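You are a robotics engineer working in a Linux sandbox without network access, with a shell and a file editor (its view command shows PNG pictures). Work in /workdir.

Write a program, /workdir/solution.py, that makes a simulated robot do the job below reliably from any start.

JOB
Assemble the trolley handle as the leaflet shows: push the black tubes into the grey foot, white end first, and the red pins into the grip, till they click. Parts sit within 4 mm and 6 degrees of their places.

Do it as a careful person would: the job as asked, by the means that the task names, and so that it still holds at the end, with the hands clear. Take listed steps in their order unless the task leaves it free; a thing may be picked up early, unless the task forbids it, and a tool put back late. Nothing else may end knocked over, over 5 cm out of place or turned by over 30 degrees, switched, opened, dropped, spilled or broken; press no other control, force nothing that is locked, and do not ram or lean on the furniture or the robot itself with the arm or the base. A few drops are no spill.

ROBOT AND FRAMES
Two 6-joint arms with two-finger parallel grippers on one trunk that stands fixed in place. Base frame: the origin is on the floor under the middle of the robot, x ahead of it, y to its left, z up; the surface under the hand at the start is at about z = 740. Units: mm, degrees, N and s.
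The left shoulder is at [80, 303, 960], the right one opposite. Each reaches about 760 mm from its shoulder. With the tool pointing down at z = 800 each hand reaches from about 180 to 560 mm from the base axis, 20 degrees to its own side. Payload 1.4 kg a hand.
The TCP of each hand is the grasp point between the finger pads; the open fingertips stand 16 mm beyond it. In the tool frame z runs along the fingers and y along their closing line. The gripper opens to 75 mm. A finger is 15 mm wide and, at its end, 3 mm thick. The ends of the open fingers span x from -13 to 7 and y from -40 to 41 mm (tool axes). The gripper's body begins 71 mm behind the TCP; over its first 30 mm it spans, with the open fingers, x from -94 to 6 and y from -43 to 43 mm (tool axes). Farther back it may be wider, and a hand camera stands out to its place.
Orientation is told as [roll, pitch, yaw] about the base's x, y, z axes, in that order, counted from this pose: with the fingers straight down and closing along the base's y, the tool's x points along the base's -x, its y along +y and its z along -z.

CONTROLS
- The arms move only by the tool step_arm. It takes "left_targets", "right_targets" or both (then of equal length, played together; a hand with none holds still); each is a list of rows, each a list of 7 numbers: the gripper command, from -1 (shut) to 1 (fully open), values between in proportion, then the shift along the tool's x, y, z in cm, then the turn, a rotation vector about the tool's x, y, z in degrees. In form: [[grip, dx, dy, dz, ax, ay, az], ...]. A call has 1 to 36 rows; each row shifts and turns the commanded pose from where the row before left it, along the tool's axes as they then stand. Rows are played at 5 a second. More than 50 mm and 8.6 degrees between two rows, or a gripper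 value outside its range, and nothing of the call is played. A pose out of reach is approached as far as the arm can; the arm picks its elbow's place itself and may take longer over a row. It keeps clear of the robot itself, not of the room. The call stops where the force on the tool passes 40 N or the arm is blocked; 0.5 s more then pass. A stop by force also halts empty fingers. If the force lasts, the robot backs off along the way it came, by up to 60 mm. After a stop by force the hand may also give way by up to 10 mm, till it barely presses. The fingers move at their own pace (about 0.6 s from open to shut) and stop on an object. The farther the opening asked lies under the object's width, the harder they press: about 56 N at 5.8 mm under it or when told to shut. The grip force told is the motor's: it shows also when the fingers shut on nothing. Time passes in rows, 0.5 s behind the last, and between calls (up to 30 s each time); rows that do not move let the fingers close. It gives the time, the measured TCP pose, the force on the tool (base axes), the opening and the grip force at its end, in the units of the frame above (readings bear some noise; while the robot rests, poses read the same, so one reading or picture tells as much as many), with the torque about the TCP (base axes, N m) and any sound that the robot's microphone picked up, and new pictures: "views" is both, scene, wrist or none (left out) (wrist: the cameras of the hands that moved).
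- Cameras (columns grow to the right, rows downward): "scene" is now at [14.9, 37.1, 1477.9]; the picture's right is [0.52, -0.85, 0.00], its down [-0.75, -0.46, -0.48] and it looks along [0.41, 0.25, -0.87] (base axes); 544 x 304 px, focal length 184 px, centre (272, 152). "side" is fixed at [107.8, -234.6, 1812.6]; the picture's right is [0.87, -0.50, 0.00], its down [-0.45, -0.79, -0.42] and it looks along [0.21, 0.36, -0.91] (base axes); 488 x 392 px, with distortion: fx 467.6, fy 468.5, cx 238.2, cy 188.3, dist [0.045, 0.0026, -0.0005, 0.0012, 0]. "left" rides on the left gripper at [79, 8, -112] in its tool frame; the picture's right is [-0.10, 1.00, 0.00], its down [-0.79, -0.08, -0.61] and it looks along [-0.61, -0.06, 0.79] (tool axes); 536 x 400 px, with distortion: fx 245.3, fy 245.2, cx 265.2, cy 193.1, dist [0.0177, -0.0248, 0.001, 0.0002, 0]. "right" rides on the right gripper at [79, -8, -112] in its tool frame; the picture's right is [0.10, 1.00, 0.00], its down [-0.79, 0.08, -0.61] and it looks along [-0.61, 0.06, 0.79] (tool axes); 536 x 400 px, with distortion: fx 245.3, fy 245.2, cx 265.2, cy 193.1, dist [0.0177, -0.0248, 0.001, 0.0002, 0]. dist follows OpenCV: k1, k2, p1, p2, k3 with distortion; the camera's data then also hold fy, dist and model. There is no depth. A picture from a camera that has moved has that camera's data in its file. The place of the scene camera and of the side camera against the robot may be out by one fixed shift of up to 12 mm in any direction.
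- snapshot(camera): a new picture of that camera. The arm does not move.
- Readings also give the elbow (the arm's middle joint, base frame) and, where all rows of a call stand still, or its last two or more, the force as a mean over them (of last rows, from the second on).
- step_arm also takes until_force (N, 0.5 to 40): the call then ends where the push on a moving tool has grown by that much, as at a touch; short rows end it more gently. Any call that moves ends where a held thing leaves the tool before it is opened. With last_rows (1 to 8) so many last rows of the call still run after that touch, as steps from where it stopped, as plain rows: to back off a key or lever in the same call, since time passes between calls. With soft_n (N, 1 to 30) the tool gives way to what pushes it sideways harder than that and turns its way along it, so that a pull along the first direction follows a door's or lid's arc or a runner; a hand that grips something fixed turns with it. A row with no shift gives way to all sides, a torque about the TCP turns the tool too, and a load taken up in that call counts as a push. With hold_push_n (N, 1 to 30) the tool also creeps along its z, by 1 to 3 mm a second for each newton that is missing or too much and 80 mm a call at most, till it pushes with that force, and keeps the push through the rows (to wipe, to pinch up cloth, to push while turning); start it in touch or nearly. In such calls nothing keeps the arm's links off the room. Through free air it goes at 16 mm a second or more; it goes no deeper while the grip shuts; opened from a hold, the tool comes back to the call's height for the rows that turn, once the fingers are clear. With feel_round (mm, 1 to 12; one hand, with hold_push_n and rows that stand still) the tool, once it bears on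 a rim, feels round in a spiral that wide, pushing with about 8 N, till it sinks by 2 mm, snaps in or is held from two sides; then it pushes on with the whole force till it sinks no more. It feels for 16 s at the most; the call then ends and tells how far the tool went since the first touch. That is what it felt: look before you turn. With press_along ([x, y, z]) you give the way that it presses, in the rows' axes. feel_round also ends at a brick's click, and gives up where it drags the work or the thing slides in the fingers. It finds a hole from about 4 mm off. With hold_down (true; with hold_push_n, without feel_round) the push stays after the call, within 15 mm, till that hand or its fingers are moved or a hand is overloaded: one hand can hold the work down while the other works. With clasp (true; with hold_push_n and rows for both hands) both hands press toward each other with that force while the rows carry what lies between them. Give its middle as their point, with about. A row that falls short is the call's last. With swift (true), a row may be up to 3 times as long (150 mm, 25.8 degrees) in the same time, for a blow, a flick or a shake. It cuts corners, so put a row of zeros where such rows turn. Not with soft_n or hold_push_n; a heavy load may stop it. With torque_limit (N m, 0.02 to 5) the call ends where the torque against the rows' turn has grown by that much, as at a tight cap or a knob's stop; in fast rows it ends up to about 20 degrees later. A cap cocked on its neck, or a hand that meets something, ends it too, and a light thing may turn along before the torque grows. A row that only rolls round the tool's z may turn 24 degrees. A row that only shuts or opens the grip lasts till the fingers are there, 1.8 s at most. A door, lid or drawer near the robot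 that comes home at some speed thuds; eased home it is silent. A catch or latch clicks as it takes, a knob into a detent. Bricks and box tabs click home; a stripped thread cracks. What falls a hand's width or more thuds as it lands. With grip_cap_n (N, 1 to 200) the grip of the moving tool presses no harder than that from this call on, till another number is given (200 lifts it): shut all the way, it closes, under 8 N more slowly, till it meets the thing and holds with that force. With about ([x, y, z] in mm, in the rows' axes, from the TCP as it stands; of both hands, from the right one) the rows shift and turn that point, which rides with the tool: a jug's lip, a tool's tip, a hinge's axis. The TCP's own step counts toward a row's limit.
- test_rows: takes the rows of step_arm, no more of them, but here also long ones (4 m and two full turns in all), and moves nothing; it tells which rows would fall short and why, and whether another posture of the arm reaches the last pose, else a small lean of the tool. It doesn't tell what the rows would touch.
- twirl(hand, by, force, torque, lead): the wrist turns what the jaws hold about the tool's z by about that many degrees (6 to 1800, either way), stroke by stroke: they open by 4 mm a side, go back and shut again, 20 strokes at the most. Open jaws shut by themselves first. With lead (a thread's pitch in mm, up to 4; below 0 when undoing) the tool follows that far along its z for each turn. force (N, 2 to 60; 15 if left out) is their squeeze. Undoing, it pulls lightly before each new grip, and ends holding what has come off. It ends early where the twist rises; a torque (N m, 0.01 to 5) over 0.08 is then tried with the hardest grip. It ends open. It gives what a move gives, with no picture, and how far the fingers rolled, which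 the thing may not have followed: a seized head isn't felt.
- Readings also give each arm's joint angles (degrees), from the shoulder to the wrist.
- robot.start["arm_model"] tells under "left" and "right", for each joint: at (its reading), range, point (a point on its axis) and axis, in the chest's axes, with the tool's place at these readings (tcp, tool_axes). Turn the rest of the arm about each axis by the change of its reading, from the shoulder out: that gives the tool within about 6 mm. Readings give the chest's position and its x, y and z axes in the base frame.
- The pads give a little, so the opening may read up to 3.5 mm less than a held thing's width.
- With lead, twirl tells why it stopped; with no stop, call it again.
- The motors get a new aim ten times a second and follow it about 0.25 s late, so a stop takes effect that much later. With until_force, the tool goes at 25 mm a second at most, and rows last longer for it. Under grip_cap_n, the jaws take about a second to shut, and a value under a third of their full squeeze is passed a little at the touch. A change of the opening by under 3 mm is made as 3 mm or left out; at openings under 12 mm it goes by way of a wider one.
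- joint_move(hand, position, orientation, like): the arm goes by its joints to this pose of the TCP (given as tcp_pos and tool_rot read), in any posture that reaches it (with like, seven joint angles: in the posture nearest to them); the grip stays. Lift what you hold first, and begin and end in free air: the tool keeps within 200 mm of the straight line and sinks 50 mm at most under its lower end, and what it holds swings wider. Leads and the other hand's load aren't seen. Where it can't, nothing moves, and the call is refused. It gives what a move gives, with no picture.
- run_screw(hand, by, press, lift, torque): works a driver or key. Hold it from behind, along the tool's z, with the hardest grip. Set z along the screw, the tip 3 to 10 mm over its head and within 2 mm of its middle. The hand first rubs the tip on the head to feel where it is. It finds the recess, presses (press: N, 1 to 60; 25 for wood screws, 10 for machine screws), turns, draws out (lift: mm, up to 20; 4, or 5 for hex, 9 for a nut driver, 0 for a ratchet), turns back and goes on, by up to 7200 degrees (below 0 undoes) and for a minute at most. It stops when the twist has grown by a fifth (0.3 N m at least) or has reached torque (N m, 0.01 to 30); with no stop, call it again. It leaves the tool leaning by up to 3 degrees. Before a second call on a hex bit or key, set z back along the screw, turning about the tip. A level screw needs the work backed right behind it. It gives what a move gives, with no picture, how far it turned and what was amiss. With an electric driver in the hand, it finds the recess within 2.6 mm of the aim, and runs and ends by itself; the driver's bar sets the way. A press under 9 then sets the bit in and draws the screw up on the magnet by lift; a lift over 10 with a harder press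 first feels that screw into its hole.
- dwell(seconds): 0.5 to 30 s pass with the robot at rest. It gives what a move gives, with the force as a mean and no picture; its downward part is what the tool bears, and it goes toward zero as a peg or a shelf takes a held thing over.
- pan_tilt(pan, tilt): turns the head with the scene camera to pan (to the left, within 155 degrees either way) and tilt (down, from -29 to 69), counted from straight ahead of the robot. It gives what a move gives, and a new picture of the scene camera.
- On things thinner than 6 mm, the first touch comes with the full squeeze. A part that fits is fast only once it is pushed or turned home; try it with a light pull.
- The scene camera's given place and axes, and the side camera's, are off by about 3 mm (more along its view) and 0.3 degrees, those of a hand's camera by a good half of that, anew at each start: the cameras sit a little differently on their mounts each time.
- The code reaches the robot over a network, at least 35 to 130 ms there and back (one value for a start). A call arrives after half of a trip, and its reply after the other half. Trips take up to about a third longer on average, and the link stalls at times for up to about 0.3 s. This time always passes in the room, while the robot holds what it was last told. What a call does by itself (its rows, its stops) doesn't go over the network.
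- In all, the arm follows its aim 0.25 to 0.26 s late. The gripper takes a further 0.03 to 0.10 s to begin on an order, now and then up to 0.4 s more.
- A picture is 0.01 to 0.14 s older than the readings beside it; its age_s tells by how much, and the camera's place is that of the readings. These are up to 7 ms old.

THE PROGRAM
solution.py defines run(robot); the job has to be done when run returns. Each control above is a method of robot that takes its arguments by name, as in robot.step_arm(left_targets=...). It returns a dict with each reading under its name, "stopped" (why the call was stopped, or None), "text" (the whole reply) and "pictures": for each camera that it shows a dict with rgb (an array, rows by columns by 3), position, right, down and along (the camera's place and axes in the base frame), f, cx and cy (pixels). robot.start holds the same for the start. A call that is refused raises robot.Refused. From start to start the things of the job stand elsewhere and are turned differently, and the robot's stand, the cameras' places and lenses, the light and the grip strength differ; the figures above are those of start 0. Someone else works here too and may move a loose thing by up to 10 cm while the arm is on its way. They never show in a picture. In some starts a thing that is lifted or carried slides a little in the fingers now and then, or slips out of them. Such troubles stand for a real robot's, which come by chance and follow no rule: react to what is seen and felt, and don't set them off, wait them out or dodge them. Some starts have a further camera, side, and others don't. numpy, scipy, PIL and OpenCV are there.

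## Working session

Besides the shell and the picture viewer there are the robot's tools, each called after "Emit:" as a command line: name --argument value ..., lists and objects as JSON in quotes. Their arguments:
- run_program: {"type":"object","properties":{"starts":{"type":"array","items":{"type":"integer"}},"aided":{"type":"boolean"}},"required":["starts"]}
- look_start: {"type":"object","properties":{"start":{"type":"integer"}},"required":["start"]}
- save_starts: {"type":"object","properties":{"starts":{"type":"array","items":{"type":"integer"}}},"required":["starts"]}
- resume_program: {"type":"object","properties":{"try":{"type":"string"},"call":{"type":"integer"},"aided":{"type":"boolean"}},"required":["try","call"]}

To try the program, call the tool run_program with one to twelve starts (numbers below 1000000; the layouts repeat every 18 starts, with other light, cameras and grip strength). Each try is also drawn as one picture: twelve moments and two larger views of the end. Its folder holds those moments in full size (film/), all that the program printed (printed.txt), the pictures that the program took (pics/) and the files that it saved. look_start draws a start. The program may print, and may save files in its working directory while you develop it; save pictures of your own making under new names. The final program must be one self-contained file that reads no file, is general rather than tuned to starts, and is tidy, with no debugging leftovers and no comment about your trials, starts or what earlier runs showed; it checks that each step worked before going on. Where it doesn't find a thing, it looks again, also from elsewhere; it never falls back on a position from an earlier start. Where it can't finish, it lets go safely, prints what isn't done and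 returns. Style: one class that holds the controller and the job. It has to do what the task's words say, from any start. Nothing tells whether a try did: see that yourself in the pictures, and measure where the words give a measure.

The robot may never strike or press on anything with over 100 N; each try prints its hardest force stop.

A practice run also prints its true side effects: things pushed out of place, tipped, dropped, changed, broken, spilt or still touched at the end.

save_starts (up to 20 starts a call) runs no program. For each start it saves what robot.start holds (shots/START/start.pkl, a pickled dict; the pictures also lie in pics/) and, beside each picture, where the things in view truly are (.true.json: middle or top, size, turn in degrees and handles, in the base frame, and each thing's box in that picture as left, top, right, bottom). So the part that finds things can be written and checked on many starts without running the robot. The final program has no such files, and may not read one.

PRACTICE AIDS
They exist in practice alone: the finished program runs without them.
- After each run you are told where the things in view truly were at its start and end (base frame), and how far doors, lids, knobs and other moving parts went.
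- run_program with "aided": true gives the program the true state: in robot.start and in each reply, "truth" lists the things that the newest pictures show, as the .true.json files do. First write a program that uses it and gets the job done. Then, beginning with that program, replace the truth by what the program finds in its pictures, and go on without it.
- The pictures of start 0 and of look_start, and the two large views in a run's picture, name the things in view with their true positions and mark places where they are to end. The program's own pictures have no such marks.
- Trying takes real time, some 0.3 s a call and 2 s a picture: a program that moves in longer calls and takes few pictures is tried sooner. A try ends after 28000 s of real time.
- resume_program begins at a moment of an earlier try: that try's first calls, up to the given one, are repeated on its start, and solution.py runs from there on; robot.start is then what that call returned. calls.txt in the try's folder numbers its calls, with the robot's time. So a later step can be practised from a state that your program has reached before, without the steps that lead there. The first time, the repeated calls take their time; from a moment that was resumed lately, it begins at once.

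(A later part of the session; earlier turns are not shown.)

```bash
cd /workdir && cat src/c_vision.py
```

```text
# ---------------------------------------------------------------- pictures

GAMMA = 2.2
CELL = 2.5
GRID = np.stack(np.meshgrid(np.arange(40, 900, CELL), np.arange(-760, 760, CELL), indexing='ij'), -1)


def cell_of(points):
    cells = np.round((np.asarray(points)[..., :2] - GRID[0, 0]) / CELL).astype(int)
    return np.clip(cells[..., 0], 0, GRID.shape[0] - 1), np.clip(cells[..., 1], 0, GRID.shape[1] - 1)


def outline_of(cells):
    """The convex outline, in mm, of grid cells as OpenCV lists them."""
    return GRID[tuple(cv2.approxPolyDP(cv2.convexHull(cells), 0.8, True)[:, 0, ::-1].T)]


def ramp(value, start, end):
    return np.clip((value - start) / (end - start), 0, 1).astype(np.float32)


def make_view(picture):
    pose = shift(*picture['position'])
    u, _, v = np.linalg.svd(np.c_[picture['right'], picture['down'], picture['along']])
    pose[:3, :3] = u @ v
    rgb = picture['rgb'].astype(np.float32)
    return NS(rgb=rgb, pose=pose, size=np.array(rgb.shape[1::-1]), maps={}, dist=np.asarray(picture.get('dist', np.zeros(5)), float),
              focal=np.array([picture['f'], picture.get('fy', picture['f'])]), centre=np.array([picture['cx'], picture['cy']]) - 0.5)


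def read_colours(view, bare):
    """Sort the pixels by colour, against the mat's as it shows where the table is expected to be bare."""
    soft = cv2.GaussianBlur(view.rgb, (0, 0), 0.6)
    logs = np.log(soft + 8)
    blue, red, light = logs[..., 2] - logs[..., 0], logs[..., 0] - logs[..., 1], logs.mean(2)
    lit = light > np.log(45)
    sample = bare & lit if (bare & lit).sum() > 500 else lit
    sample = sample & (blue >= np.percentile(blue[sample], 40))
    blue, light = blue - np.median(blue[sample]), light - np.median(light[sample])
    grey = (blue < -0.15) & (light > -1.2)
    depth = np.clip(-np.median(blue[grey]), 0.25, 0.6) if grey.sum() > 500 else 0.35
    red = red - (np.median(red[grey]) if grey.sum() > 500 else 0)
    plain = ((np.abs(blue) < 0.2 * depth) & (np.abs(light) < 0.45)).astype(np.float32)
    near = cv2.blur(np.dstack([light * plain, plain]), (41, 41))
    view.light = light - near[..., 0] / (near[..., 1] + 0.05)
    view.warmth = -blue / depth
    view.mat = ramp(np.maximum(1.6 * view.warmth, 0) + 1.25 * np.abs(view.light), 0.9, 0.45)
    view.red = ramp(red, 0.08, 0.4) * ramp(view.warmth * depth - red, depth + 0.15, depth)
    view.shades = np.dstack([view.rgb.mean(2), 0.7 * (soft[..., 2] - soft[..., 0]), view.rgb[..., 0] - view.rgb[..., 1]]).astype(np.float32)


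def project(view, points):
    """Pixels of points given in the camera's frame."""
    z = np.maximum(points[..., 2], 1.0)
    x, y = points[..., 0] / z, points[..., 1] / z
    r2 = np.minimum(x * x + y * y, 2.6)
    k1, k2, p1, p2, k3 = view.dist
    radial = 1 + r2 * (k1 + r2 * (k2 + r2 * k3))
    bent = np.stack([x * radial + 2 * p1 * x * y + p2 * (r2 + 2 * x * x), y * radial + p1 * (r2 + 2 * y * y) + 2 * p2 * x * y], -1)
    return bent * view.focal + view.centre


def paint(view, solids, T, canvas=None):
    """Fill the outlines of convex solids whose frame stands at T in the camera's."""
    if canvas is None:
        canvas = np.zeros(view.rgb.shape[:2], np.uint8)
    for solid in solids:
        p = apply(T, solid)
        ahead, behind = p[p[:, 2] > 8], p[p[:, 2] <= 8]
        if len(ahead) and len(behind):
            a, b = np.repeat(ahead, len(behind), 0), np.tile(behind, (len(ahead), 1))
            ahead = np.vstack([ahead, a + (b - a) * ((a[:, 2] - 8) / (a[:, 2] - b[:, 2]))[:, None]])
        if len(ahead):
            cv2.fillConvexPoly(canvas, cv2.convexHull(np.clip(project(view, ahead) * 8, -1e5, 1e5).astype(np.int32)), 1, shift=3)
    return canvas


def grown(mask, radius):
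    return cv2.dilate(mask.astype(np.uint8), cv2.getStructuringElement(cv2.MORPH_ELLIPSE, (2 * radius + 1, 2 * radius + 1)))


def lookup(image, pixels):
    out = cv2.remap(image, pixels.reshape(len(pixels), -1, 2).astype(np.float32), None, cv2.INTER_LINEAR, borderValue=0)
    return out.reshape(pixels.shape[:-1] + image.shape[2:])


def pixel_rates(view, T, points):
    """How the points' pixels move with a twist of their frame."""
    p = apply(T, points)
    by_shift = np.stack([(project(view, p + 0.2 * way) - project(view, p)) / 0.2 for way in T[:3, :3].T], 2)
    return np.concatenate([by_shift, np.radians(np.cross(points[:, None], by_shift))], 2)


def visible_edges(view, shape, T, others=()):
    """The edge points that the camera sees of a shape at T; others lists (solids, pose, margin) of what may hide them."""
    eye = inv(T)[:3, 3]
    sight = eye - shape.point
    distance = np.linalg.norm(sight, axis=1)
    facing = np.einsum('nk,njk->nj', sight / distance[:, None], shape.faces)
    rim = (facing[:, 0] * facing[:, 1] < 0) & ~shape.hollow
    p = apply(T, shape.point)
    pixel = project(view, p)
    ok = np.where(shape.smooth, rim, facing.max(1) > np.where(shape.drawn, 0.25, 0.02))
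    ok &= (p[:, 2] > 25) & (pixel > 5).all(1) & (pixel < view.size - 6).all(1)
    if shape.colour == 'silver':
        ok &= (shape.point[:, 2] > shape.rest - 0.1) | (np.abs(shape.point[:, 1]) > shape.boxes[0][3] - 0.1)
    i = np.flatnonzero(ok)
    for body, pose, margin in others:
        if len(i):
            back = inv(pose)
            i = i[~ray_hits(body, back[:3, 3], apply(back, p[i]), 1 - 1 / distance[i], margin)]
    if len(i):
        i = i[~ray_hits(shape.body, eye, shape.point[i], 1 - 0.6 / distance[i], -0.1)]
    tangent = (project(view, apply(T, shape.point[i] + 0.2 * shape.along[i])) - pixel[i]) / 0.2
    span = np.linalg.norm(tangent, axis=1)
    i, tangent, span = i[span > 0.05], tangent[span > 0.05], span[span > 0.05]
    if len(i) < 6:
        return None
    tangent /= span[:, None]
    normal = np.c_[-tangent[:, 1], tangent[:, 0]]
    across = (np.c_[normal / view.focal, np.zeros(len(i))] * p[i, 2:]) @ T[:3, :3]
    solid = [ray_hits(shape.outline, eye, shape.point[i] + s * 1.2 * across, 9.0) for s in (1, -1)]
    normal[solid[0] & ~solid[1]] *= -1
    return NS(index=i, point=shape.point[i], pixel=pixel[i], normal=normal, tangent=tangent, border=solid[0] != solid[1], length=span * shape.length[i],
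              grazing=(facing[i].max(1) < 0.25) & ~shape.smooth[i])


def ground_of(view, shape):
    """How much each pixel looks like the ground that this shape stands out from."""
    return 1 - view.red if shape.colour == 'red' else view.mat


def edge_map(view, shape, blur):
    """Per pixel the slope of the ground and the doubled direction of any edge, both about 1 on a clean edge."""
    key = (shape.colour == 'red', blur)
    if key not in view.maps:
        ground = ground_of(view, shape)
        dx, dy = (cv2.Sobel(view.shades[..., :2], cv2.CV_32F, a, b) / 8 for a, b in ((1, 0), (0, 1)))
        power = (dx * dx + dy * dy).sum(2) + 20
        layers = [cv2.Sobel(ground, cv2.CV_32F, a, b) / 8 for a, b in ((1, 0), (0, 1))]
        layers += [(dx * dx - dy * dy).sum(2) / power / 3, (2 * dx * dy).sum(2) / power / 3]
        view.maps[key] = cv2.GaussianBlur(np.dstack(layers), (0, 0), blur) * np.float32(2.5 * np.hypot(blur, 1))
    return view.maps[key]


def search_pose(view, shape, T, edges, spread):
    """The twist, within a covariance, that lays these edges best on the picture's: sampling from coarse to fine."""
    rng = np.random.default_rng(0)
    weight = edges.length * np.where(edges.border, 1, 0.4)
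    k = rng.choice(len(weight), 240, p=weight / weight.sum())
    point, normal = edges.point[k], edges.normal[k]
    wanted = np.c_[normal * edges.border[k, None], 0.5 * (normal[:, 0] ** 2 - normal[:, 1] ** 2), normal.prod(1)].astype(np.float32)
    rates = pixel_rates(view, T, point)
    across = np.einsum('nk,nkj->nj', normal, rates)
    width = np.sqrt(np.einsum('ni,ij,nj->n', across, spread, across).mean())
    whiten = np.linalg.inv(np.linalg.cholesky(spread))
    best, cloud, count = np.zeros((1, 6)), spread, 2500 if width > 4 else 500
    for blur in [b for b in (6.0, 4.0, 2.5) if b < width / 1.5][:3] + [1.5, 1.0, 1.0]:
        twists = np.vstack([best, best[rng.integers(len(best), size=count)] + rng.multivariate_normal(np.zeros(6), cloud, count)])
        moved = point + twists[:, None, :3] + np.cross(np.radians(twists[:, None, 3:]), point)
        pixels = project(view, apply(T, moved).astype(np.float32))
        score = np.einsum('mnk,nk->m', lookup(edge_map(view, shape, blur), pixels), wanted) / len(k) - 0.004 * ((twists @ whiten.T) ** 2).sum(1)
        order = np.argsort(-score)
        best, count = twists[order[:6]], 500
        cloud = 0.5 * np.cov(twists[order[:25]].T) + 0.001 * spread
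    return best[0]


def match_edges(view, shape, edges, reach, crowded):
    """For each edge point the offset to the picture's nearest edge along its normal, and a weight."""
    steps = np.arange(-reach - 2.5, reach + 2.6, 0.5)
    line = edges.pixel[:, None] + steps[None, :, None] * edges.normal[:, None]
    shades = sum(lookup(view.shades, line + t * edges.tangent[:, None]) for t in (-1.2, 0, 1.2)) / 3
    slope = (shades[:, 7:-3] - shades[:, 3:-7]) / 2
    linear = (np.maximum(shades[..., 0], 1) / 128) ** GAMMA * 64 / GAMMA
    strength, sharp = np.hypot(slope[..., 0], slope[..., 1]), np.hypot(linear[:, 7:-3] - linear[:, 3:-7], 0.5 * slope[..., 1])
    if shape.colour == 'red':
        strength = sharp = np.maximum(-slope[..., 2], 0) * edges.border[:, None]
    steps = steps[5:-5]
    peak = np.zeros(sharp.shape, bool)
    peak[:, 1:-1] = (sharp[:, 1:-1] >= sharp[:, :-2]) & (sharp[:, 1:-1] > sharp[:, 2:])
    trust = peak * (strength > 2) * strength ** 2 / (strength ** 2 + 25)
    rows, k = np.arange(len(trust)), np.clip((trust * np.exp(-(steps / reach) ** 2)).argmax(1), 1, len(steps) - 2)
    a, b, c = (sharp[rows, k + j] for j in (-1, 0, 1))
    offset = np.clip(steps[k] + 0.25 * (a - c) / np.minimum(a - 2 * b + c, -1e-6), -reach, reach)
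    gaps = edges.pixel[:, None] - edges.pixel[None]
    aside, ahead = (np.abs(np.einsum('ijk,ik->ij', gaps, way)) for way in (edges.normal, edges.tangent))
    twin = ((aside > 0.3) & (aside < 2.2) & (ahead < edges.length / 2 + 0.5) & (np.abs(edges.normal @ edges.normal.T) > 0.9)).any(1)
    weight = trust[rows, k] * edges.length * np.where(twin, 0.3 * edges.border, 1) * np.where(crowded, 0.5, 1)
    return offset, weight


def fit_pose(view, shape, T, spread, others, clutter):
    """Refine a shape's pose on the picture's edges. Gives the twist, its information, and how well the outline and a tube's ends agree."""
    twist, prior = np.zeros(6), np.linalg.inv(spread)
    edges = visible_edges(view, shape, T, others)
    if edges is None:
        return None
    across = np.einsum('nk,nkj->nj', edges.normal, pixel_rates(view, T, edges.point))
    if np.einsum('ni,ij,nj->n', across, spread, across).max() > 1:
        twist = search_pose(view, shape, T, edges, spread)
    for reach in (3.0, 2.0, 1.5):
        now = T @ from_twist(twist)
        edges = visible_edges(view, shape, now, others)
        if edges is None:
            return None
        outside = edges.pixel + 3 * edges.normal
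        crowded = lookup(clutter, outside) > 0
        offset, weight = match_edges(view, shape, edges, reach, crowded)
        across = np.einsum('nk,nkj->nj', edges.normal, pixel_rates(view, now, edges.point))
        step = np.zeros(6)
        for _ in range(3):
            w = weight / (1 + ((offset - across @ step) / (0.3 * reach)) ** 2) ** 2
            information = across.T @ (across * w[:, None])
            pull = across.T @ (w * offset) + information @ twist
            step = np.linalg.solve(information + prior, pull) - twist
        twist = twist + step
    clear = edges.border & (~crowded | (shape.colour == 'red'))
    ground = ground_of(view, shape)
    contrast = lookup(ground, outside) - lookup(ground, edges.pixel - 2 * edges.normal)
    met = (weight > 0) & (np.abs(offset - across @ step) < 1)
    shown = met | (contrast > 0.5)
    seen = (edges.length * np.where(edges.grazing & ~shown, 0.3, 1))[clear].sum()
    lengthwise = np.abs(shape.along[edges.index, 1]) > 0.5
    ends = [edges.length * (kind & (s * edges.point[:, 1] > max(shape.boxes[0][3] - 19, 90))) for s in (1, -1)
            for kind in (lengthwise & clear, ~lengthwise & (clear | ~edges.border & (weight > 0)))]
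    sharp = met & (weight > 0.25 * edges.length) | edges.border & (contrast > 0.5)
    return NS(twist=twist, information=information, pull=pull, seen=seen, length=edges.length.sum(),
              ends=min([end @ sharp / end.sum() for end in ends if end.sum() > 12], default=1),
              agreement=edges.length[clear & shown].sum() / max(seen, 1e-6),
              support=(edges.length * met).sum() / edges.length.sum())


def top_view(view, camera, image, height):
    """A picture as it falls on the level plane at some height over the table."""
    points = apply(inv(camera), np.dstack([GRID, np.full(GRID.shape[:2], TABLE + height)]))
    return lookup(image.astype(np.float32), np.where(points[..., 2:] > 20, project(view, points), -9))


def footprint(shape, T, canvas, origin=GRID[0, 0], value=1):
    for box in shape.boxes:
        corners = (apply(T, block(box[:2], box[2:], [0]))[:, :2] - origin) / CELL
        cv2.fillConvexPoly(canvas, cv2.convexHull(np.round(corners[:, ::-1] * 16).astype(np.int32)), value, shift=4)
    return canvas


def stencil(shape, yaw, ring):
    """Weights of the cells inside a footprint and of those in a band round it."""
    half = int((np.abs(shape.boxes).max() * 1.15 + ring) / CELL) + 2
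    cells = np.stack(np.meshgrid(*[np.arange(-half, half + 1) * CELL] * 2, indexing='ij'), -1) @ turn('z', yaw)[:2, :2]
    gap = np.min([np.maximum(np.maximum(b[0] - cells[..., 0], cells[..., 0] - b[1]), np.maximum(b[2] - cells[..., 1], cells[..., 1] - b[3]))
                  for b in shape.boxes], 0)
    inside, band = ramp(gap, 0.5, -2.0), ramp(gap, 0, 2.5) * ramp(gap, ring + 1, ring - 1)
    return inside / inside.sum(), band / band.sum()


def find_shape(view, camera, shape, usable):
    """Where on the table a shape's outline fits the picture best: a list of (score, pose)."""
    wood = ramp(view.warmth, 1.4, 1.9) * (1 - view.red)
    neutral = (1 - view.mat) * (1 - view.red) * (1 - wood)
    solid = {'dark': neutral * np.maximum(ramp(view.light, 0.1, -0.15), 0.3), 'silver': neutral * ramp(view.light, -0.3, 0),
             'red': view.red, 'wood': wood}[shape.colour]
    heights = {'silver': [2 * shape.rest], 'red': [shape.rest]}.get(shape.colour, [0, 2 * shape.rest])
    known = np.min([top_view(view, camera, usable, h) for h in heights], 0)
    filled = np.min([top_view(view, camera, solid, h) for h in heights], 0) * known
    rows, columns = np.nonzero(cv2.blur(filled, (3, 3)) > 0.3)
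    if not len(rows):
        return []
    window = np.s_[max(rows.min() - 20, 0):rows.max() + 20, max(columns.min() - 20, 0):columns.max() + 20]
    around = filled if shape.colour != 'red' else np.maximum(filled, cv2.blur(top_view(view, camera, 1 - view.mat, 0), (25, 25)) * known - 0.25)
    evidence, bare = (filled + 0.3 * (1 - known))[window], (around + 0.15 * (1 - known))[window]
    ring = 4 if shape.colour == 'red' else 8

    def scores(yaw):
        inside, band = stencil(shape, yaw, ring)
        return cv2.filter2D(evidence, -1, inside, borderType=cv2.BORDER_CONSTANT) - cv2.filter2D(bare, -1, band, borderType=cv2.BORDER_CONSTANT)

    mirrored = len(shape.boxes) == 1
    yaws = np.arange(-90, 90, 2.5) if mirrored else np.arange(-180, 180, 15.0 if shape.colour == 'red' else 4.0)
    best, best_yaw = np.full(evidence.shape, -9, np.float32), np.zeros(evidence.shape)
    for yaw in yaws:
        score = scores(yaw)
        best_yaw[score > best] = yaw
        best = np.maximum(best, score)
    found = []
    for _ in range(5):
        cell = np.unravel_index(best.argmax(), best.shape)
        T = flat(*GRID[window][cell], TABLE + shape.rest, best_yaw[cell])
        found.append((float(best[cell]), T))
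        best[grown(footprint(shape, T, np.zeros(best.shape, np.uint8), GRID[window][0, 0]), 6) > 0] = -9
    return found
```

```bash
cd /workdir && cat src/d_state.py src/e_see.py
```

```text
# ---------------------------------------------------------------- the controller and the job

PARTS = ('foot', 'outer 1', 'outer 2', 'bezel', 'inner 1', 'inner 2', 'grip', 'pin 1', 'pin 2')
THINGS = PARTS + ('block',)
ROW_UNITS = np.array([10, 10, 10, 1, 1, 1])
JOINT_FRICTION = np.array([0.17, 0.2, 0.33, 0.23, 0.32, 0.24])
FRICTION_BY_LOAD = np.array([0, 0.057, 0, 0, 0, 0])
DROOP_BY_LOAD = np.array([0, 0.014, 0, 0, 0, 0])
MOST_BIAS = np.array([0.3, 0.6, 0.8, 0.6, 0.4, 0.4])
JOINT_SAG = np.array([0.0, -0.35, 0.6, 0.0, 0.0, 0.0])
JOINT_GIVE = np.array([0.05, 0.06, 0.06, 0.6, 0.5, 0.5])
JOINT_PLAY = np.array([0.06, 0.06, 0.06, 0.12, 0.12, 0.12])
FREE = 1e3
HOVER = 60.0
NEAR_BODY = 335.0
NARROW = 50.0
PARKED = dict(left=(260, 470, 950, 25, 10), right=(225, -545, 960, -42, 20))
WEIGHT = 0.7
HOLD_DOWN = 16.0
TRIES = 10

# Where a part can be gripped: x, y, the jaws' turn in the part's frame, and the width between the pads.
PLACES = dict(foot=[(x, 2.85, 0, 34.3) for x in (0, -15, 15, -30, 30)] + [(x, 0, 0, 40) for x in (-SOCKET, SOCKET)],
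              bezel=[(x, -2.25, 0, 25.5) for x in (0, -15, 15, -30, 30)] + [(x, 0, 0, 30) for x in (-SOCKET, SOCKET)],
              grip=[(0, -25.6, 0, 32.8)] + [(x, 10, 90, 30.8) for x in (-SOCKET, SOCKET)],
              outer=[(0, y, 90, 26) for y in range(-90, 91, 30)],
              inner=[(0, y, 90, 21) for y in range(-120, 121, 30)],
              pin=[(0, -10.75, 90, 15), (0, 0, 0, 31)])

# How far the hand may lean over a tube's flank to keep clear of the trunk, and how a pin lies once it has tipped onto its nose.
LEANS = dict(outer=(0, 8, -8, 16, -16, 22, -22), inner=(0, 8, -8, 15, -15))
TIPPED = shift(0, -6, -7.5) @ turn('x', -13.7) @ shift(0, 6, 7.5)

# Where a part has a flat top to put the fingertips on.
TOPS = dict.fromkeys(('foot', 'bezel', 'grip'), [(-SOCKET, 0), (SOCKET, 0)])
TOPS.update(outer=[(0, y) for y in (-95, 0, 95)], inner=[(0, y) for y in (-105, 0, 105)], pin=[])

# For each kind of part: the y of its seat in the foot's frame, and how far it slides from the first touch to there.
SEATS = dict(outer=(-107.2, 27.8), bezel=(-218.1, 19.1), inner=(-137.2, 230.9), grip=(-282.2, 29.0), pin=(-257.7, 22.5))
STEPS = (('outer', -SOCKET), ('outer', SOCKET), ('bezel', 0), ('inner', -SOCKET), ('inner', SOCKET), ('grip', 0), ('pin', SOCKET), ('pin', -SOCKET))


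class Trouble(Exception):
    """A step did not come out as planned."""


def friction(load):
    """How far each joint trails its command under a load, in degrees."""
    return JOINT_FRICTION + FRICTION_BY_LOAD * np.abs(load)


def pin_seat(x, gap, spin):
    """A pin that stands in the grip's frame, a gap over its place."""
    return flat(x, 24.5, 6 + gap, spin) @ turn('x', -90)


def kind_of(name):
    return name.split()[0]


class Assembler:
    """Keeps one estimate of both arms' errors and of every part's pose, and builds the handle with it."""

    def __init__(self, robot):
        self.robot = robot
        self.reply = robot.start
        self.shapes = part_shapes()
        self.frames, self.P = {}, np.zeros((0, 0))
        self.command = {hand: read_pose(robot.start, hand) for hand in HANDS}
        self.grip = dict.fromkeys(HANDS, 1.0)
        self.views = {}
        self.mat = self.table = self.surveyed = np.zeros(GRID.shape[:2], np.uint8)
        self.walls, self.failed_grasps = [], []
        self.fixtures, self.site, self.snapped, self.troubled = None, None, False, False
        self.finger_skin = skin(finger_solids(0.1), 6)
        self.arm_skin = [(k, skin([solid], 22)) for k, solid in LOWER_ARM + [(6, solid) for solid in PALM]]
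        for hand in HANDS:
            self.add_frame(hand + ' base', None, arm_base(hand) @ from_twist([7, 0, -1, 0, -0.9, 0]), [11, 7, 4, 0.3, 0.4, 0.3])
            arm = self.add_frame(hand, hand + ' base', np.eye(4), np.r_[0.5, 0.5, 0.5, 3, 2, 3, 0.5 * JOINT_GIVE, JOINT_PLAY])
            arm.errors, arm.q = np.r_[JOINT_SAG, JOINT_GIVE, np.zeros(6)], inverse(hand, self.command[hand])
            arm.aim, arm.heading, arm.bias, arm.burden, arm.adrift = arm.q, np.zeros(6), np.zeros(6), None, False
            self.add_frame(hand + ' eye', hand, None, [1.5, 1.5, 1.5, 0.25, 0.25, 0.25])
        for name in THINGS:
            thing = self.add_frame(name, None, None, np.zeros(6))
            thing.shape, thing.seen, thing.missed, thing.facing = self.shapes[kind_of(name)], -1.0, -1.0, 0.0
            thing.line, thing.spin, thing.home = None, 0.0, False
        self.take(robot.start)

    # ---- the estimate: a tree of frames with one covariance over all their errors

    def add_frame(self, name, parent, T, sigma):
        size, count = len(self.P), len(sigma)
        self.P = np.pad(self.P, (0, count))
        self.P[size:, size:] = np.diag(np.square(sigma))
        self.frames[name] = NS(parent=parent, T=T, slot=np.arange(size, size + count), rates=np.eye(6))
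        return self.frames[name]

    def pose(self, name, within=None):
        T = np.eye(4)
        while name:
            T, name = self.frames[name].T @ T, self.frames[name].parent
        return inv(self.pose(within)) @ T if within else T

    def rates(self, name, within=None):
        """How the frame's own twist, as seen from another frame, depends on all errors."""
        J, T, link = np.zeros((6, len(self.P))), np.eye(4), name
        while link:
            frame = self.frames[link]
            J[:, frame.slot] = adjoint(inv(T)) @ frame.rates
            T, link = frame.T @ T, frame.parent
        return J - adjoint(self.pose(within, name)) @ self.rates(within) if within else J

    def spread(self, name, within=None):
        J = self.rates(name, within)
        return J @ self.P @ J.T

    def fuse(self, J, information, pull):
        gain = self.P @ J.T @ np.linalg.inv(np.eye(len(J)) + information @ J @ self.P @ J.T)
        step = gain @ pull
        self.P = self.P - gain @ information @ J @ self.P
        self.P = (self.P + self.P.T) / 2
        for name, frame in self.frames.items():
            if name in HANDS:
                frame.errors = frame.errors + step[frame.slot]
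                self.pose_arm(name)
            elif frame.T is not None:
                frame.T = frame.T @ from_twist(step[frame.slot])

    def constrain(self, name, within, T, sigma):
        information = np.diag(1 / np.square(sigma, dtype=float))
        self.fuse(self.rates(name, within), information, information @ to_twist(inv(self.pose(name, within)) @ T))

    def loosen(self, name, sigma, about=np.eye(4)):
        slot, J = self.frames[name].slot, adjoint(about)
        self.P[np.ix_(slot, slot)] += J @ np.diag(np.square(sigma)) @ J.T

    def slacken(self, name, slide, pivot):
        """Allow for a held part's sliding and pivoting between the pads."""
        self.loosen(name, [slide, 0.1, slide, 0.1, pivot, 0.1], inv(self.frames[name].T) @ shift(0, 0, 10))

    def attach(self, name, parent):
        """Let a thing ride with another frame from now on."""
        frame, change = self.frames[name], np.eye(len(self.P))
        change[frame.slot] = self.rates(name, parent)
        frame.T, frame.parent = self.pose(name, parent), parent
        self.P = change @ self.P @ change.T

    def put(self, name, parent, T, sigma):
        """Forget where a thing was and set it anew."""
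        frame = self.frames[name]
        frame.T, frame.parent = T, parent
        self.P[frame.slot] = self.P[:, frame.slot] = 0
        self.loosen(name, sigma)

    def lay(self, name, T, shift_sigma, turn_sigma):
        """Set a thing on the table. A pin may lie on its head alone or tipped onto its nose."""
        T = flat(T[0, 3], T[1, 3], TABLE + self.frames[name].shape.rest, yaw_of(T))
        self.put(name, None, T, [shift_sigma, shift_sigma, 0.15, 0.1, 0.2, turn_sigma])
        if kind_of(name) == 'pin':
            self.loosen(name, [0, 0, 0.2, 7, 0, 0], shift(0, -9, 0))

    def pose_arm(self, hand):
        arm = self.frames[hand]
        offset, give, play = arm.errors.reshape(3, 6)
        arm.true_q = arm.q + offset + give * arm.load + play
        frames = joint_frames(hand, arm.true_q)
        J, back = jacobian(hand, frames), frames[-1][:3, :3].T
        J = np.vstack([np.radians(back @ J[:3]), back @ J[3:]])
        arm.T, arm.rates = inv(arm_base(hand)) @ frames[-1], np.hstack([J, J * arm.load, J])

    def take(self, reply):
        """Bring the estimate up to a reply of the robot."""
        self.reply = reply
        for hand in HANDS:
            arm, read = self.frames[hand], read_pose(reply, hand)
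            q = inverse(hand, read)
            kept = np.exp(-np.linalg.norm(q - arm.q) / 20)
            play = arm.slot[12:]
            arm.errors[12:] *= kept
            self.P[play] *= kept
            self.P[:, play] *= kept
            self.P[play, play] += (1 - kept ** 2) * JOINT_PLAY ** 2
            arm.q, arm.lead, arm.width = q, inverse(hand, self.command[hand]) - q, reply[hand + '_gripper_width']
            weight = own_weight(hand, joint_frames(hand, q))
            band = friction(weight) + 0.15
            arm.load = weight - JOINT_SPRING * (arm.lead - np.clip(arm.lead, -band, band))
            self.pose_arm(hand)
            if self.frames[hand + ' eye'].T is None and hand in reply['pictures']:
                self.frames[hand + ' eye'].T = inv(read) @ make_view(reply['pictures'][hand]).pose

    def known(self):
        return [name for name in THINGS if self.frames[self.root(name)].T is not None]

    def root(self, name):
        while self.frames[name].parent in THINGS:
            name = self.frames[name].parent
        return name

    def members(self, name):
        return [other for other in self.known() if self.root(other) == self.root(name)]

    def holder(self, name):
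        return self.frames[self.root(name)].parent

    def loose(self, name):
        return self.frames[name].parent is None and all(self.frames[other].parent != name for other in THINGS)

    # ---- seeing

    def robot_solids(self, own=None):
        """The robot and tall fixtures as (solids, pose, margin); the arm that carries the camera is not in its view."""
        solids = [(faces_of([BASE_PLATE] + [solid for solid in self.fixtures or [] if own and np.ptp(solid[:, 2]) > 200]), np.eye(4), 10.0)]
        for hand in HANDS:
            arm = self.frames[hand]
            solids.append((faces_of(finger_solids(arm.width) + PALM), self.pose(hand), 1.5 if hand == own else 3.0))
            if hand != own:
                solids.append((faces_of(arm_solids(hand, arm.true_q)), self.pose(hand + ' base') @ inv(arm_base(hand)), 5.0))
        return solids

    def prepare(self, camera_name):
        view = make_view(self.reply['pictures'][camera_name])
        view.hand = camera_name if camera_name in HANDS else None
        view.robot, view.clock = self.robot_solids(view.hand), self.reply['clock']
        back = inv(self.camera(view))
        view.covered = np.zeros(view.rgb.shape[:2], np.uint8)
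        for body, T, _ in view.robot:
            paint(view, body.solids, back @ T, view.covered)
        patch = prism(outline_of(cv2.findNonZero(self.table)), 0) if self.table.any() else block((280, 560), (-300, 200), [TABLE])
        read_colours(view, (paint(view, [patch], back) > 0) & (view.covered == 0))
        self.views[camera_name] = view
        return view

    def camera(self, view):
        return self.pose(view.hand + ' eye') if view.hand else view.pose

    def painted(self, view, names):
        canvas, back = view.covered.copy(), inv(self.camera(view))
        for name in names:
            paint(view, self.frames[name].shape.bulk.solids, back @ self.pose(name), canvas)
        return canvas

    def in_the_way(self, view, but=()):
        back = inv(self.camera(view))
        things = [(self.frames[name].shape.bulk, self.pose(name), 0.7) for name in self.known() if name not in but]
        return [(body, back @ T, margin) for body, T, margin in view.robot + things]

    def align_camera(self, view, names):
        """Lay several things on the picture as one, where each alone could be taken for its neighbour."""
        eye, clouds = view.hand + ' eye', []
        anchor = min(names, key=lambda name: np.linalg.norm(self.pose(name, eye)[:3, 3]))
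        T = self.pose(anchor, eye)
        for name in names:
            edges = visible_edges(view, self.frames[name].shape, self.pose(name, eye), self.in_the_way(view, [name]))
            if edges is not None:
                clouds.append((apply(self.pose(name, anchor), edges.point), edges.normal, edges.border, edges.length))
        if not clouds:
            return
        edges = NS(**dict(zip(('point', 'normal', 'border', 'length'), map(np.concatenate, zip(*clouds)))))
        across = np.einsum('nk,nkj->nj', edges.normal, pixel_rates(view, T, edges.point))
        spread = self.spread(anchor, eye) + 0.01 * np.eye(6)
        if edges.length.sum() > 150 and np.einsum('ni,ij,nj->n', across, spread, across).mean() > 9:
            twist = search_pose(view, self.shapes['foot'], T, edges, 1.5 * spread)
            information = across.T @ (across * edges.length[:, None]) / edges.length.sum() / 3
            self.fuse(self.rates(anchor, eye), information, information @ twist)

    def fit(self, view, name, T=None, doubt=np.zeros(6)):
        eye = view.hand + ' eye'
        spread = 2 * self.spread(name, eye) + np.diag(np.square([0.1, 0.1, 0.1, 0.03, 0.03, 0.03]) + np.square(doubt))
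        clutter = grown(self.painted(view, [other for other in self.known() if other != name]), 2)
        return fit_pose(view, self.frames[name].shape, self.pose(name, eye) if T is None else T, spread, self.in_the_way(view, [name]), clutter)

    def measure(self, view, name):
        """Fit one thing to a hand's picture and take the result in. Tells whether it agreed, or None where too little shows."""
        thing, fit = self.frames[name], self.fit(view, name)
        if fit is None or fit.seen < (25 if thing.shape.colour == 'red' else 70):
            return None
        if fit.agreement < 0.6 or self.loose(name) and (fit.agreement < 0.8 or fit.ends < 0.25):
            thing.missed = view.clock
            return False
        floor = np.diag(np.square([0.2, 0.2, 0.2, 0.1, 0.2, 0.1]))
        soften = np.linalg.inv(4 * np.eye(6) + fit.information @ floor)
        self.fuse(self.rates(name, view.hand + ' eye'), soften @ fit.information, soften @ fit.pull)
        thing.seen = view.clock
        if thing.parent is None:
            self.check_facing(view, name, fit)
        return True

    def check_facing(self, view, name, fit):
        """Weigh whether a nearly symmetric part lies as thought or turned end for end."""
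        thing = self.frames[name]
        T = self.pose(name, view.hand + ' eye') if view.hand else inv(view.pose) @ self.pose(name)
        if kind_of(name) == 'outer':
            for end in (1, -1):
                pixels = project(view, apply(T, block([0], end * np.arange(96, 128.0), [8.5])))
                shown = lookup((view.covered == 0).astype(np.float32), pixels) > 0.9
                white = (shown & (lookup(view.light, pixels) > 0.12) & (lookup(view.warmth, pixels) > 0.5)).any()
                thing.facing += end * (1.5 if white else -0.8 * shown.all()) * (2 if view.hand else 1)
        elif not self.loose(name):
            thing.facing = 2 * self.pose(name)[:3, 1] @ self.site[:3, 1]
        elif kind_of(name) in ('foot', 'bezel') and fit and fit.length > 350 and thing.facing < 6:
            rival = self.fit(view, name, T @ turn('z', 180), [1, 2, 0, 0, 0, 0.5])
            thing.facing += (fit.support - rival.support) * fit.length / 30 if rival else 0
        if thing.facing < -1:
            self.lay(name, self.pose(name) @ turn('z', 180), 6, 2)
            thing.facing = -thing.facing
        thing.facing = min(thing.facing, 6)

    def study(self, hand, first=()):
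        """Take in all that the newest picture of a hand shows."""
        view = self.prepare(hand)
        eye = hand + ' eye'
        near = sorted((np.linalg.norm(self.pose(name, eye)[:3, 3]), name) for name in self.known())
        near = [name for distance, name in near if distance < 520 and name not in first]
        groups = {}
        for name in list(first) + near:
            if kind_of(name) != 'pin':
                groups.setdefault(None if self.loose(name) else self.root(name), []).append(name)
        for names in groups.values():
            if len(names) > 1:
                self.align_camera(view, names)
        for name in sorted(list(first) + near, key=lambda name: kind_of(name) == 'pin'):
            if self.measure(view, name) is False and self.frames[name].parent is None:
                self.refind(view, name)
        return view

    def usable(self, view, names):
        """The pixels in which the named things are to be sought: on the table, and not explained by anything else."""
        back = inv(self.camera(view))
        off_table = paint(view, [prism(outline_of(cv2.findNonZero(self.table)), 0)], back) == 0
        others = [name for name in self.known() if self.root(name) not in names and self.frames[name].seen >= self.frames[name].missed]
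        return grown(off_table | self.painted(view, others), 4 if view.hand else 1) == 0

    def refind(self, view, name):
        """Seek a thing anywhere in a hand's picture; keep its old pose unless the new one is borne out."""
        thing = self.frames[name]
        before = thing.T, self.P.copy(), thing.facing
        for score, T in find_shape(view, self.camera(view), thing.shape, self.usable(view, [name]))[:2]:
            if score < 0.5:
                break
            if thing.T is not None and len(thing.shape.boxes) == 1 and T[:3, 1] @ thing.T[:3, 1] < 0:
                T = T @ turn('z', 180)
            self.lay(name, T, 4, 10 if thing.shape.colour == 'red' else 2)
            thing.facing = 0.0
            if self.measure(view, name):
                return True
            thing.T, self.P, thing.facing = before[0], before[1].copy(), before[2]
        return False

    def note_mat(self, view):
        """Add what a picture shows of the mat to the known extent of the table."""
        bare = (view.mat > 0.8) & (np.abs(view.warmth) < 0.3) & (view.covered == 0)
        bare = top_view(view, self.camera(view), cv2.erode(bare.astype(np.uint8), np.ones((3, 3))), 0) > 0.9
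        if view.hand:
            bare &= np.linalg.norm(GRID - self.camera(view)[:2, 3], axis=2) < 350
        bare = cv2.morphologyEx(bare.astype(np.uint8), cv2.MORPH_OPEN, np.ones((7, 7)))
        _, labels, stats, _ = cv2.connectedComponentsWithStats(grown(self.mat | bare, 10))
        self.mat = (self.mat | bare) & (labels == 1 + stats[1:, cv2.CC_STAT_AREA].argmax())
        self.table = cv2.fillConvexPoly(np.zeros_like(self.mat), cv2.convexHull(cv2.findNonZero(self.mat)), 1)
        self.note_walls()

    def read_scene(self, names):
        """Set the named things where the head's picture shows them."""
        view = self.prepare('scene')
        self.note_mat(view)
        usable, found = self.usable(view, names), []
        for kind in {kind_of(name) for name in names}:
            least = 0.2 if kind == 'pin' else 0.52
            found += [(score, kind, T) for score, T in find_shape(view, view.pose, self.shapes[kind], usable) if score > least]
        taken, names = np.zeros_like(self.table), list(names)
        for _, kind, T in sorted(found, key=lambda item: -item[0]):
            area = footprint(self.shapes[kind], T, np.zeros_like(taken))
            name = next((name for name in names if kind_of(name) == kind), None)
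            if name and (area & taken).sum() < 0.2 * area.sum():
                names.remove(name)
                taken |= area
                self.lay(name, T, 6, 12 if kind == 'pin' else 2)
                self.frames[name].facing, self.frames[name].seen, self.frames[name].missed = 0.0, -1.0, -1.0
                self.check_facing(view, name, None)
        if self.fixtures is None:
            self.note_fixtures(view)

    def note_fixtures(self, view):
        """Whatever else stands on the table, as upright prisms round what it hides of the mat."""
        self.surveyed = top_view(view, view.pose, grown(view.covered, 3) == 0, 0) > 0.9
        strange = top_view(view, view.pose, (view.mat < 0.3) & (grown(self.painted(view, self.known()), 3) == 0), 0) > 0.9
        strange = cv2.morphologyEx(strange & cv2.erode(self.table, np.ones((5, 5))), cv2.MORPH_OPEN, np.ones((13, 13)))
        self.fixtures = [prism(outline_of(blob), 270 if cv2.contourArea(blob) * CELL ** 2 > 25000 else 70)
                         for blob in cv2.findContours(strange, cv2.RETR_EXTERNAL, cv2.CHAIN_APPROX_SIMPLE)[0]]

    def note_walls(self):
        """The bench stands in a corner: walls rise behind its far and left edges, and furniture adjoins its right one."""
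        middle, size, yaw = cv2.minAreaRect(outline_of(cv2.findNonZero(self.table)).astype(np.float32))
        yaw += 90 * (size[0] > size[1])
        bench = flat(*middle, TABLE, yaw + 180 * (turn('z', yaw)[:2, 0] @ middle < 0))
        depth, width = min(size) / 2, max(size) / 2
        self.walls = [apply(bench, block(*box)) for box in (((depth, depth + 200), (-1500, 1500), (0, 800)),
                                                            ((-1500, 1500), (width, width + 200), (0, 800)),
                                                            ((-depth, depth), (-width - 200, -width), (0, 100)))]
```

```bash
cd /workdir && cat src/f_move.py
```

```text
    # ---- moving

    def true_joints(self, hand, T):
        return inverse(hand, arm_base(hand) @ inv(self.pose(hand + ' base')) @ T)

    def joints_for(self, hand, T, push):
        """The joint readings that put a hand truly at T, how far beyond them the soft joints must be told to go for a push, and their friction."""
        arm, q = self.frames[hand], self.true_joints(hand, T)
        frames = joint_frames(hand, q)
        offset, give, play = arm.errors.reshape(3, 6)
        if arm.burden is not None:
            push = push + wrench(T, apply(T, arm.burden), (0, 0, WEIGHT))
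        torque = push @ jacobian(hand, frames) / 1000
        load = own_weight(hand, frames) - torque
        error = offset + give * load + play * np.exp(-np.linalg.norm(q - arm.true_q) / 20)
        return q - error, torque / JOINT_SPRING - DROOP_BY_LOAD * load, friction(load)

    def row(self, hand, A, B):
        return [self.grip[hand], *np.round(to_twist(inv(A) @ B) / ROW_UNITS, 2).tolist()]

    def send(self, paths):
        """Play paths of commanded joint angles, one for each hand that moves."""
        rows, last = {hand: [] for hand in paths}, dict(self.command)
        for i in range(max(map(len, paths.values()))):
            ends = {hand: (inverse(hand, last[hand]), path[min(i, len(path) - 1)]) for hand, path in paths.items()}
            steps = np.array([to_twist(inv(last[hand]) @ forward(hand, goal)) for hand, (_, goal) in ends.items()])
            count = int((np.linalg.norm(steps.reshape(-1, 2, 3), axis=2) / (46, 8)).max()) + 1
            for hand, (start, goal) in ends.items():
                for share in np.arange(1, count + 1) / count:
                    rows[hand].append(self.row(hand, last[hand], forward(hand, start + share * (goal - start))))
                    last[hand] = last[hand] @ from_twist(rows[hand][-1][1:] * ROW_UNITS)
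        total = len(next(iter(rows.values())))
        for batch in np.array_split(np.arange(total), (total + 35) // 36):
            self.step({hand: [rows[hand][i] for i in batch] for hand in paths})

    def call(self, control, **arguments):
        try:
            return getattr(self.robot, control)(**arguments)
        except self.robot.Refused as why:
            raise Trouble(why) from None

    def step(self, rows, views='none'):
        reply = self.call('step_arm', **{hand + '_targets': rows[hand] for hand in rows}, views=views)
        self.snapped |= 'snap' in reply['text']
        why = reply['stopped'] or ('out of reach' in reply['text'] and 'out of reach')
        for hand in rows:
            for row in rows[hand]:
                self.command[hand] = self.command[hand] @ from_twist(row[1:] * ROW_UNITS)
        for hand in HANDS if reply['stopped'] else rows if why else ():
            arm, self.command[hand] = self.frames[hand], read_pose(reply, hand)
            arm.aim, arm.heading, arm.bias, arm.adrift = inverse(hand, self.command[hand]), np.zeros(6), np.zeros(6), True
        self.take(reply)
        if why:
            raise Trouble(why)

    def set_command(self, hand):
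        """After a stop the commanded pose is known only roughly; a joint move on the spot sets it anew."""
        here = self.reply
        self.frames[hand].adrift = False
        reply = self.call('joint_move', hand=hand, position=here[hand + '_tcp_pos'], orientation=here[hand + '_tool_rot'], like=here[hand + '_joint angles'])
        self.command[hand] = read_pose(here, hand)
        self.take(reply)

    def commands(self, hand, poses, pushes=None):
        """The joint commands that lead a hand through true poses, ahead of the joints' friction, and the state that they leave it in."""
        arm, path = self.frames[hand], []
        aim, heading, bias = arm.q, arm.heading, arm.bias
        for T, push in zip(poses, np.zeros((len(poses), 6)) if pushes is None else pushes):
            goal, lead, drag = self.joints_for(hand, T, push)
            aim, heading, bias = goal, np.clip(heading + (goal - aim) / 0.15, -1, 1), bias * np.exp(-np.linalg.norm(goal - aim) / 80)
            path.append(np.clip(goal + lead + bias + heading * drag, JOINT_LOW - (3, 3, 0, 3, 3, 3), JOINT_HIGH + 3))
        return path, (aim, heading, bias)

    def follow(self, ways, pushes=None):
        """Lead hands through true poses; pushes lists the wrench to exert at each pose."""
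        paths = {}
        for hand, poses in ways.items():
            arm = self.frames[hand]
            paths[hand], (arm.aim, arm.heading, arm.bias) = self.commands(hand, poses, (pushes or {}).get(hand))
        self.send(paths)

    def settle(self, hand, T, point=(0, 0, 10), tolerance=1.3):
        """Correct in free air till a point that rides with the tool is where it would be with the tool at T."""
        arm = self.frames[hand]
        for _ in range(4):
            if np.linalg.norm(apply(self.pose(hand), point) - apply(T, point)) < tolerance:
                break
            short = arm.aim - arm.q
            arm.bias = np.clip(arm.bias + short * np.where(short * arm.heading > 0, 0.7, 0.3), -MOST_BIAS, MOST_BIAS)
            self.follow({hand: [T, T]})

    def move(self, hand, T, pace=10.0):
        self.follow({hand: glide(hand, self.pose(hand), T, pace) + [T]})

    def set_jaws(self, hand, width):
        self.grip[hand] = float(np.clip(width / 37.5 - 1, -1, 1))
        self.step({hand: [[self.grip[hand]] + [0.0] * 6] * 2})

    def look(self, hand, first=()):
        self.step({hand: [[self.grip[hand]] + [0.0] * 6]}, views='wrist')
        return self.study(hand, first)

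    # ---- keeping clear

    def load_of(self, hand):
        return [name for name in self.known() if self.holder(name) == hand]

    def surroundings(self, hand=None, but=()):
        """All that an arm has to keep clear of; without a hand, the other arm is taken to be out of the way."""
        things = [apply(self.pose(name), solid) for name in self.known() if name not in but for solid in self.frames[name].shape.bulk.solids]
        rest = [BASE_PLATE] + self.walls + (self.fixtures or [])
        if hand:
            other = self.frames[OTHER[hand]]
            rest += [apply(self.pose(OTHER[hand]), solid) for solid in finger_solids(other.width) + PALM]
            rest += [apply(self.pose(OTHER[hand] + ' base') @ inv(arm_base(OTHER[hand])), solid) for solid in arm_solids(OTHER[hand], other.true_q)]
        return faces_of(things + rest, [0] * len(things) + [6] * len(rest))

    def spare(self, hand, T):
        q = self.true_joints(hand, T)
        return np.minimum(spare_of(q - self.frames[hand].errors[:6] - JOINT_GIVE * (0, 8, 5, 0, 0, 0)), q[..., 2] - JOINT_LOW[2])

    def fingers(self, T, width):
        return apply(T, self.finger_skin + np.sign(self.finger_skin) * (0, width / 2, 0))

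    def room(self, hand, T, width, world, cargo=np.zeros((0, 3))):
        """The least clearance of a hand at T and of the points that it carries; negative where it would touch."""
        frames = joint_frames(hand, self.true_joints(hand, T))
        base = T @ inv(frames[-1])
        body = np.vstack([apply(base @ frames[k], points) for k, points in self.arm_skin])
        near = np.vstack([self.fingers(T, width), apply(T, cargo)])
        return min(distance_to(world, near).min(), distance_to(world, body).min() - 3, body[:, 2].min() - TABLE - 4)

    def allowed(self, hand, poses):
        """Whether the robot would lead a hand through these poses without stopping short of its own body."""
        path = self.commands(hand, poses)[0][::-(len(poses) // 35 + 1)][::-1]
        way = [self.command[hand]] + [forward(hand, q) for q in path]
        return 'short' not in self.call('test_rows', **{hand + '_targets': [self.row(hand, A, B) for A, B in zip(way, way[1:])]})['text']

    def routes(self, hand, start, T):
        """Stops that might lead a hand from one pose to another: plain ways at rising heights, then ways that turn the tool elsewhere."""
        ends, ready = [shift(max(NEAR_BODY - P[0, 3], 0)) @ drawn_in(hand, P) for P in (start, T)], ready_pose(hand, 0)
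        plain = [[start, T], ends, [start, *ends, T], [start, ends[0], ready, ends[1], T], [ends[0], ready, ends[1]]]
        line = glide(hand, start, T)
        wide = [[start, shift(*(x, y * SIDE[hand], 0) - P[:3, 3]) @ P, T] for P in (T, line[len(line) // 2], start) for x in (300, 380) for y in (300, 150, 450)]
        for lift, via in [*product((0, 30, 70, 140, 220), plain), *product((40, 100), wide)]:
            top = min(start[2, 3], T[2, 3]) + lift
            yield [start] + [shift(0, 0, max(top - P[2, 3], 0)) @ P for P in via] + [T]

    def way_to(self, hand, T):
        """Legs of tool poses that lead to T over whatever lies between, or none."""
        load, start = self.load_of(hand), self.pose(hand)
        cargo = np.vstack([np.zeros((0, 3))] + [apply(self.pose(name, hand), self.frames[name].shape.skin) for name in load])
        world, width = self.surroundings(hand, load), self.frames[hand].width
        room = min(self.room(hand, end, width, world, cargo) for end in (start, T)) - 1
        spare = min(0, *(self.spare(hand, end) for end in (start, T))) - 1
        for margin, stops in product(sorted({min(room, 11), min(room, 4)}, reverse=True), self.routes(hand, start, T)):
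            legs = [glide(hand, A, B) for A, B in zip(stops, stops[1:]) if np.abs(A - B).max() > 1e-3] or [[T]]
            poses = sum(legs, [])
            if (self.spare(hand, np.array(poses)).min() > spare and all(self.room(hand, P, width, world, cargo) > margin for P in poses)
                    and self.allowed(hand, poses)):
                return [poses] if len(poses) < 34 else legs
        return []

    def travel(self, hand, T, way=None):
        way = way or self.way_to(hand, T)
        if not way:
            raise Trouble('no free way for the %s hand' % hand)
        for leg in way:
            self.follow({hand: leg + [leg[-1]]})

    def park(self, hand):
        if np.linalg.norm(self.pose(hand)[:3, 3] - PARKED[hand][:3]) > 50:
            self.travel(hand, pointing(*PARKED[hand]))

    def make_way(self, hand):
        if not self.load_of(OTHER[hand]):
            self.park(OTHER[hand])
```

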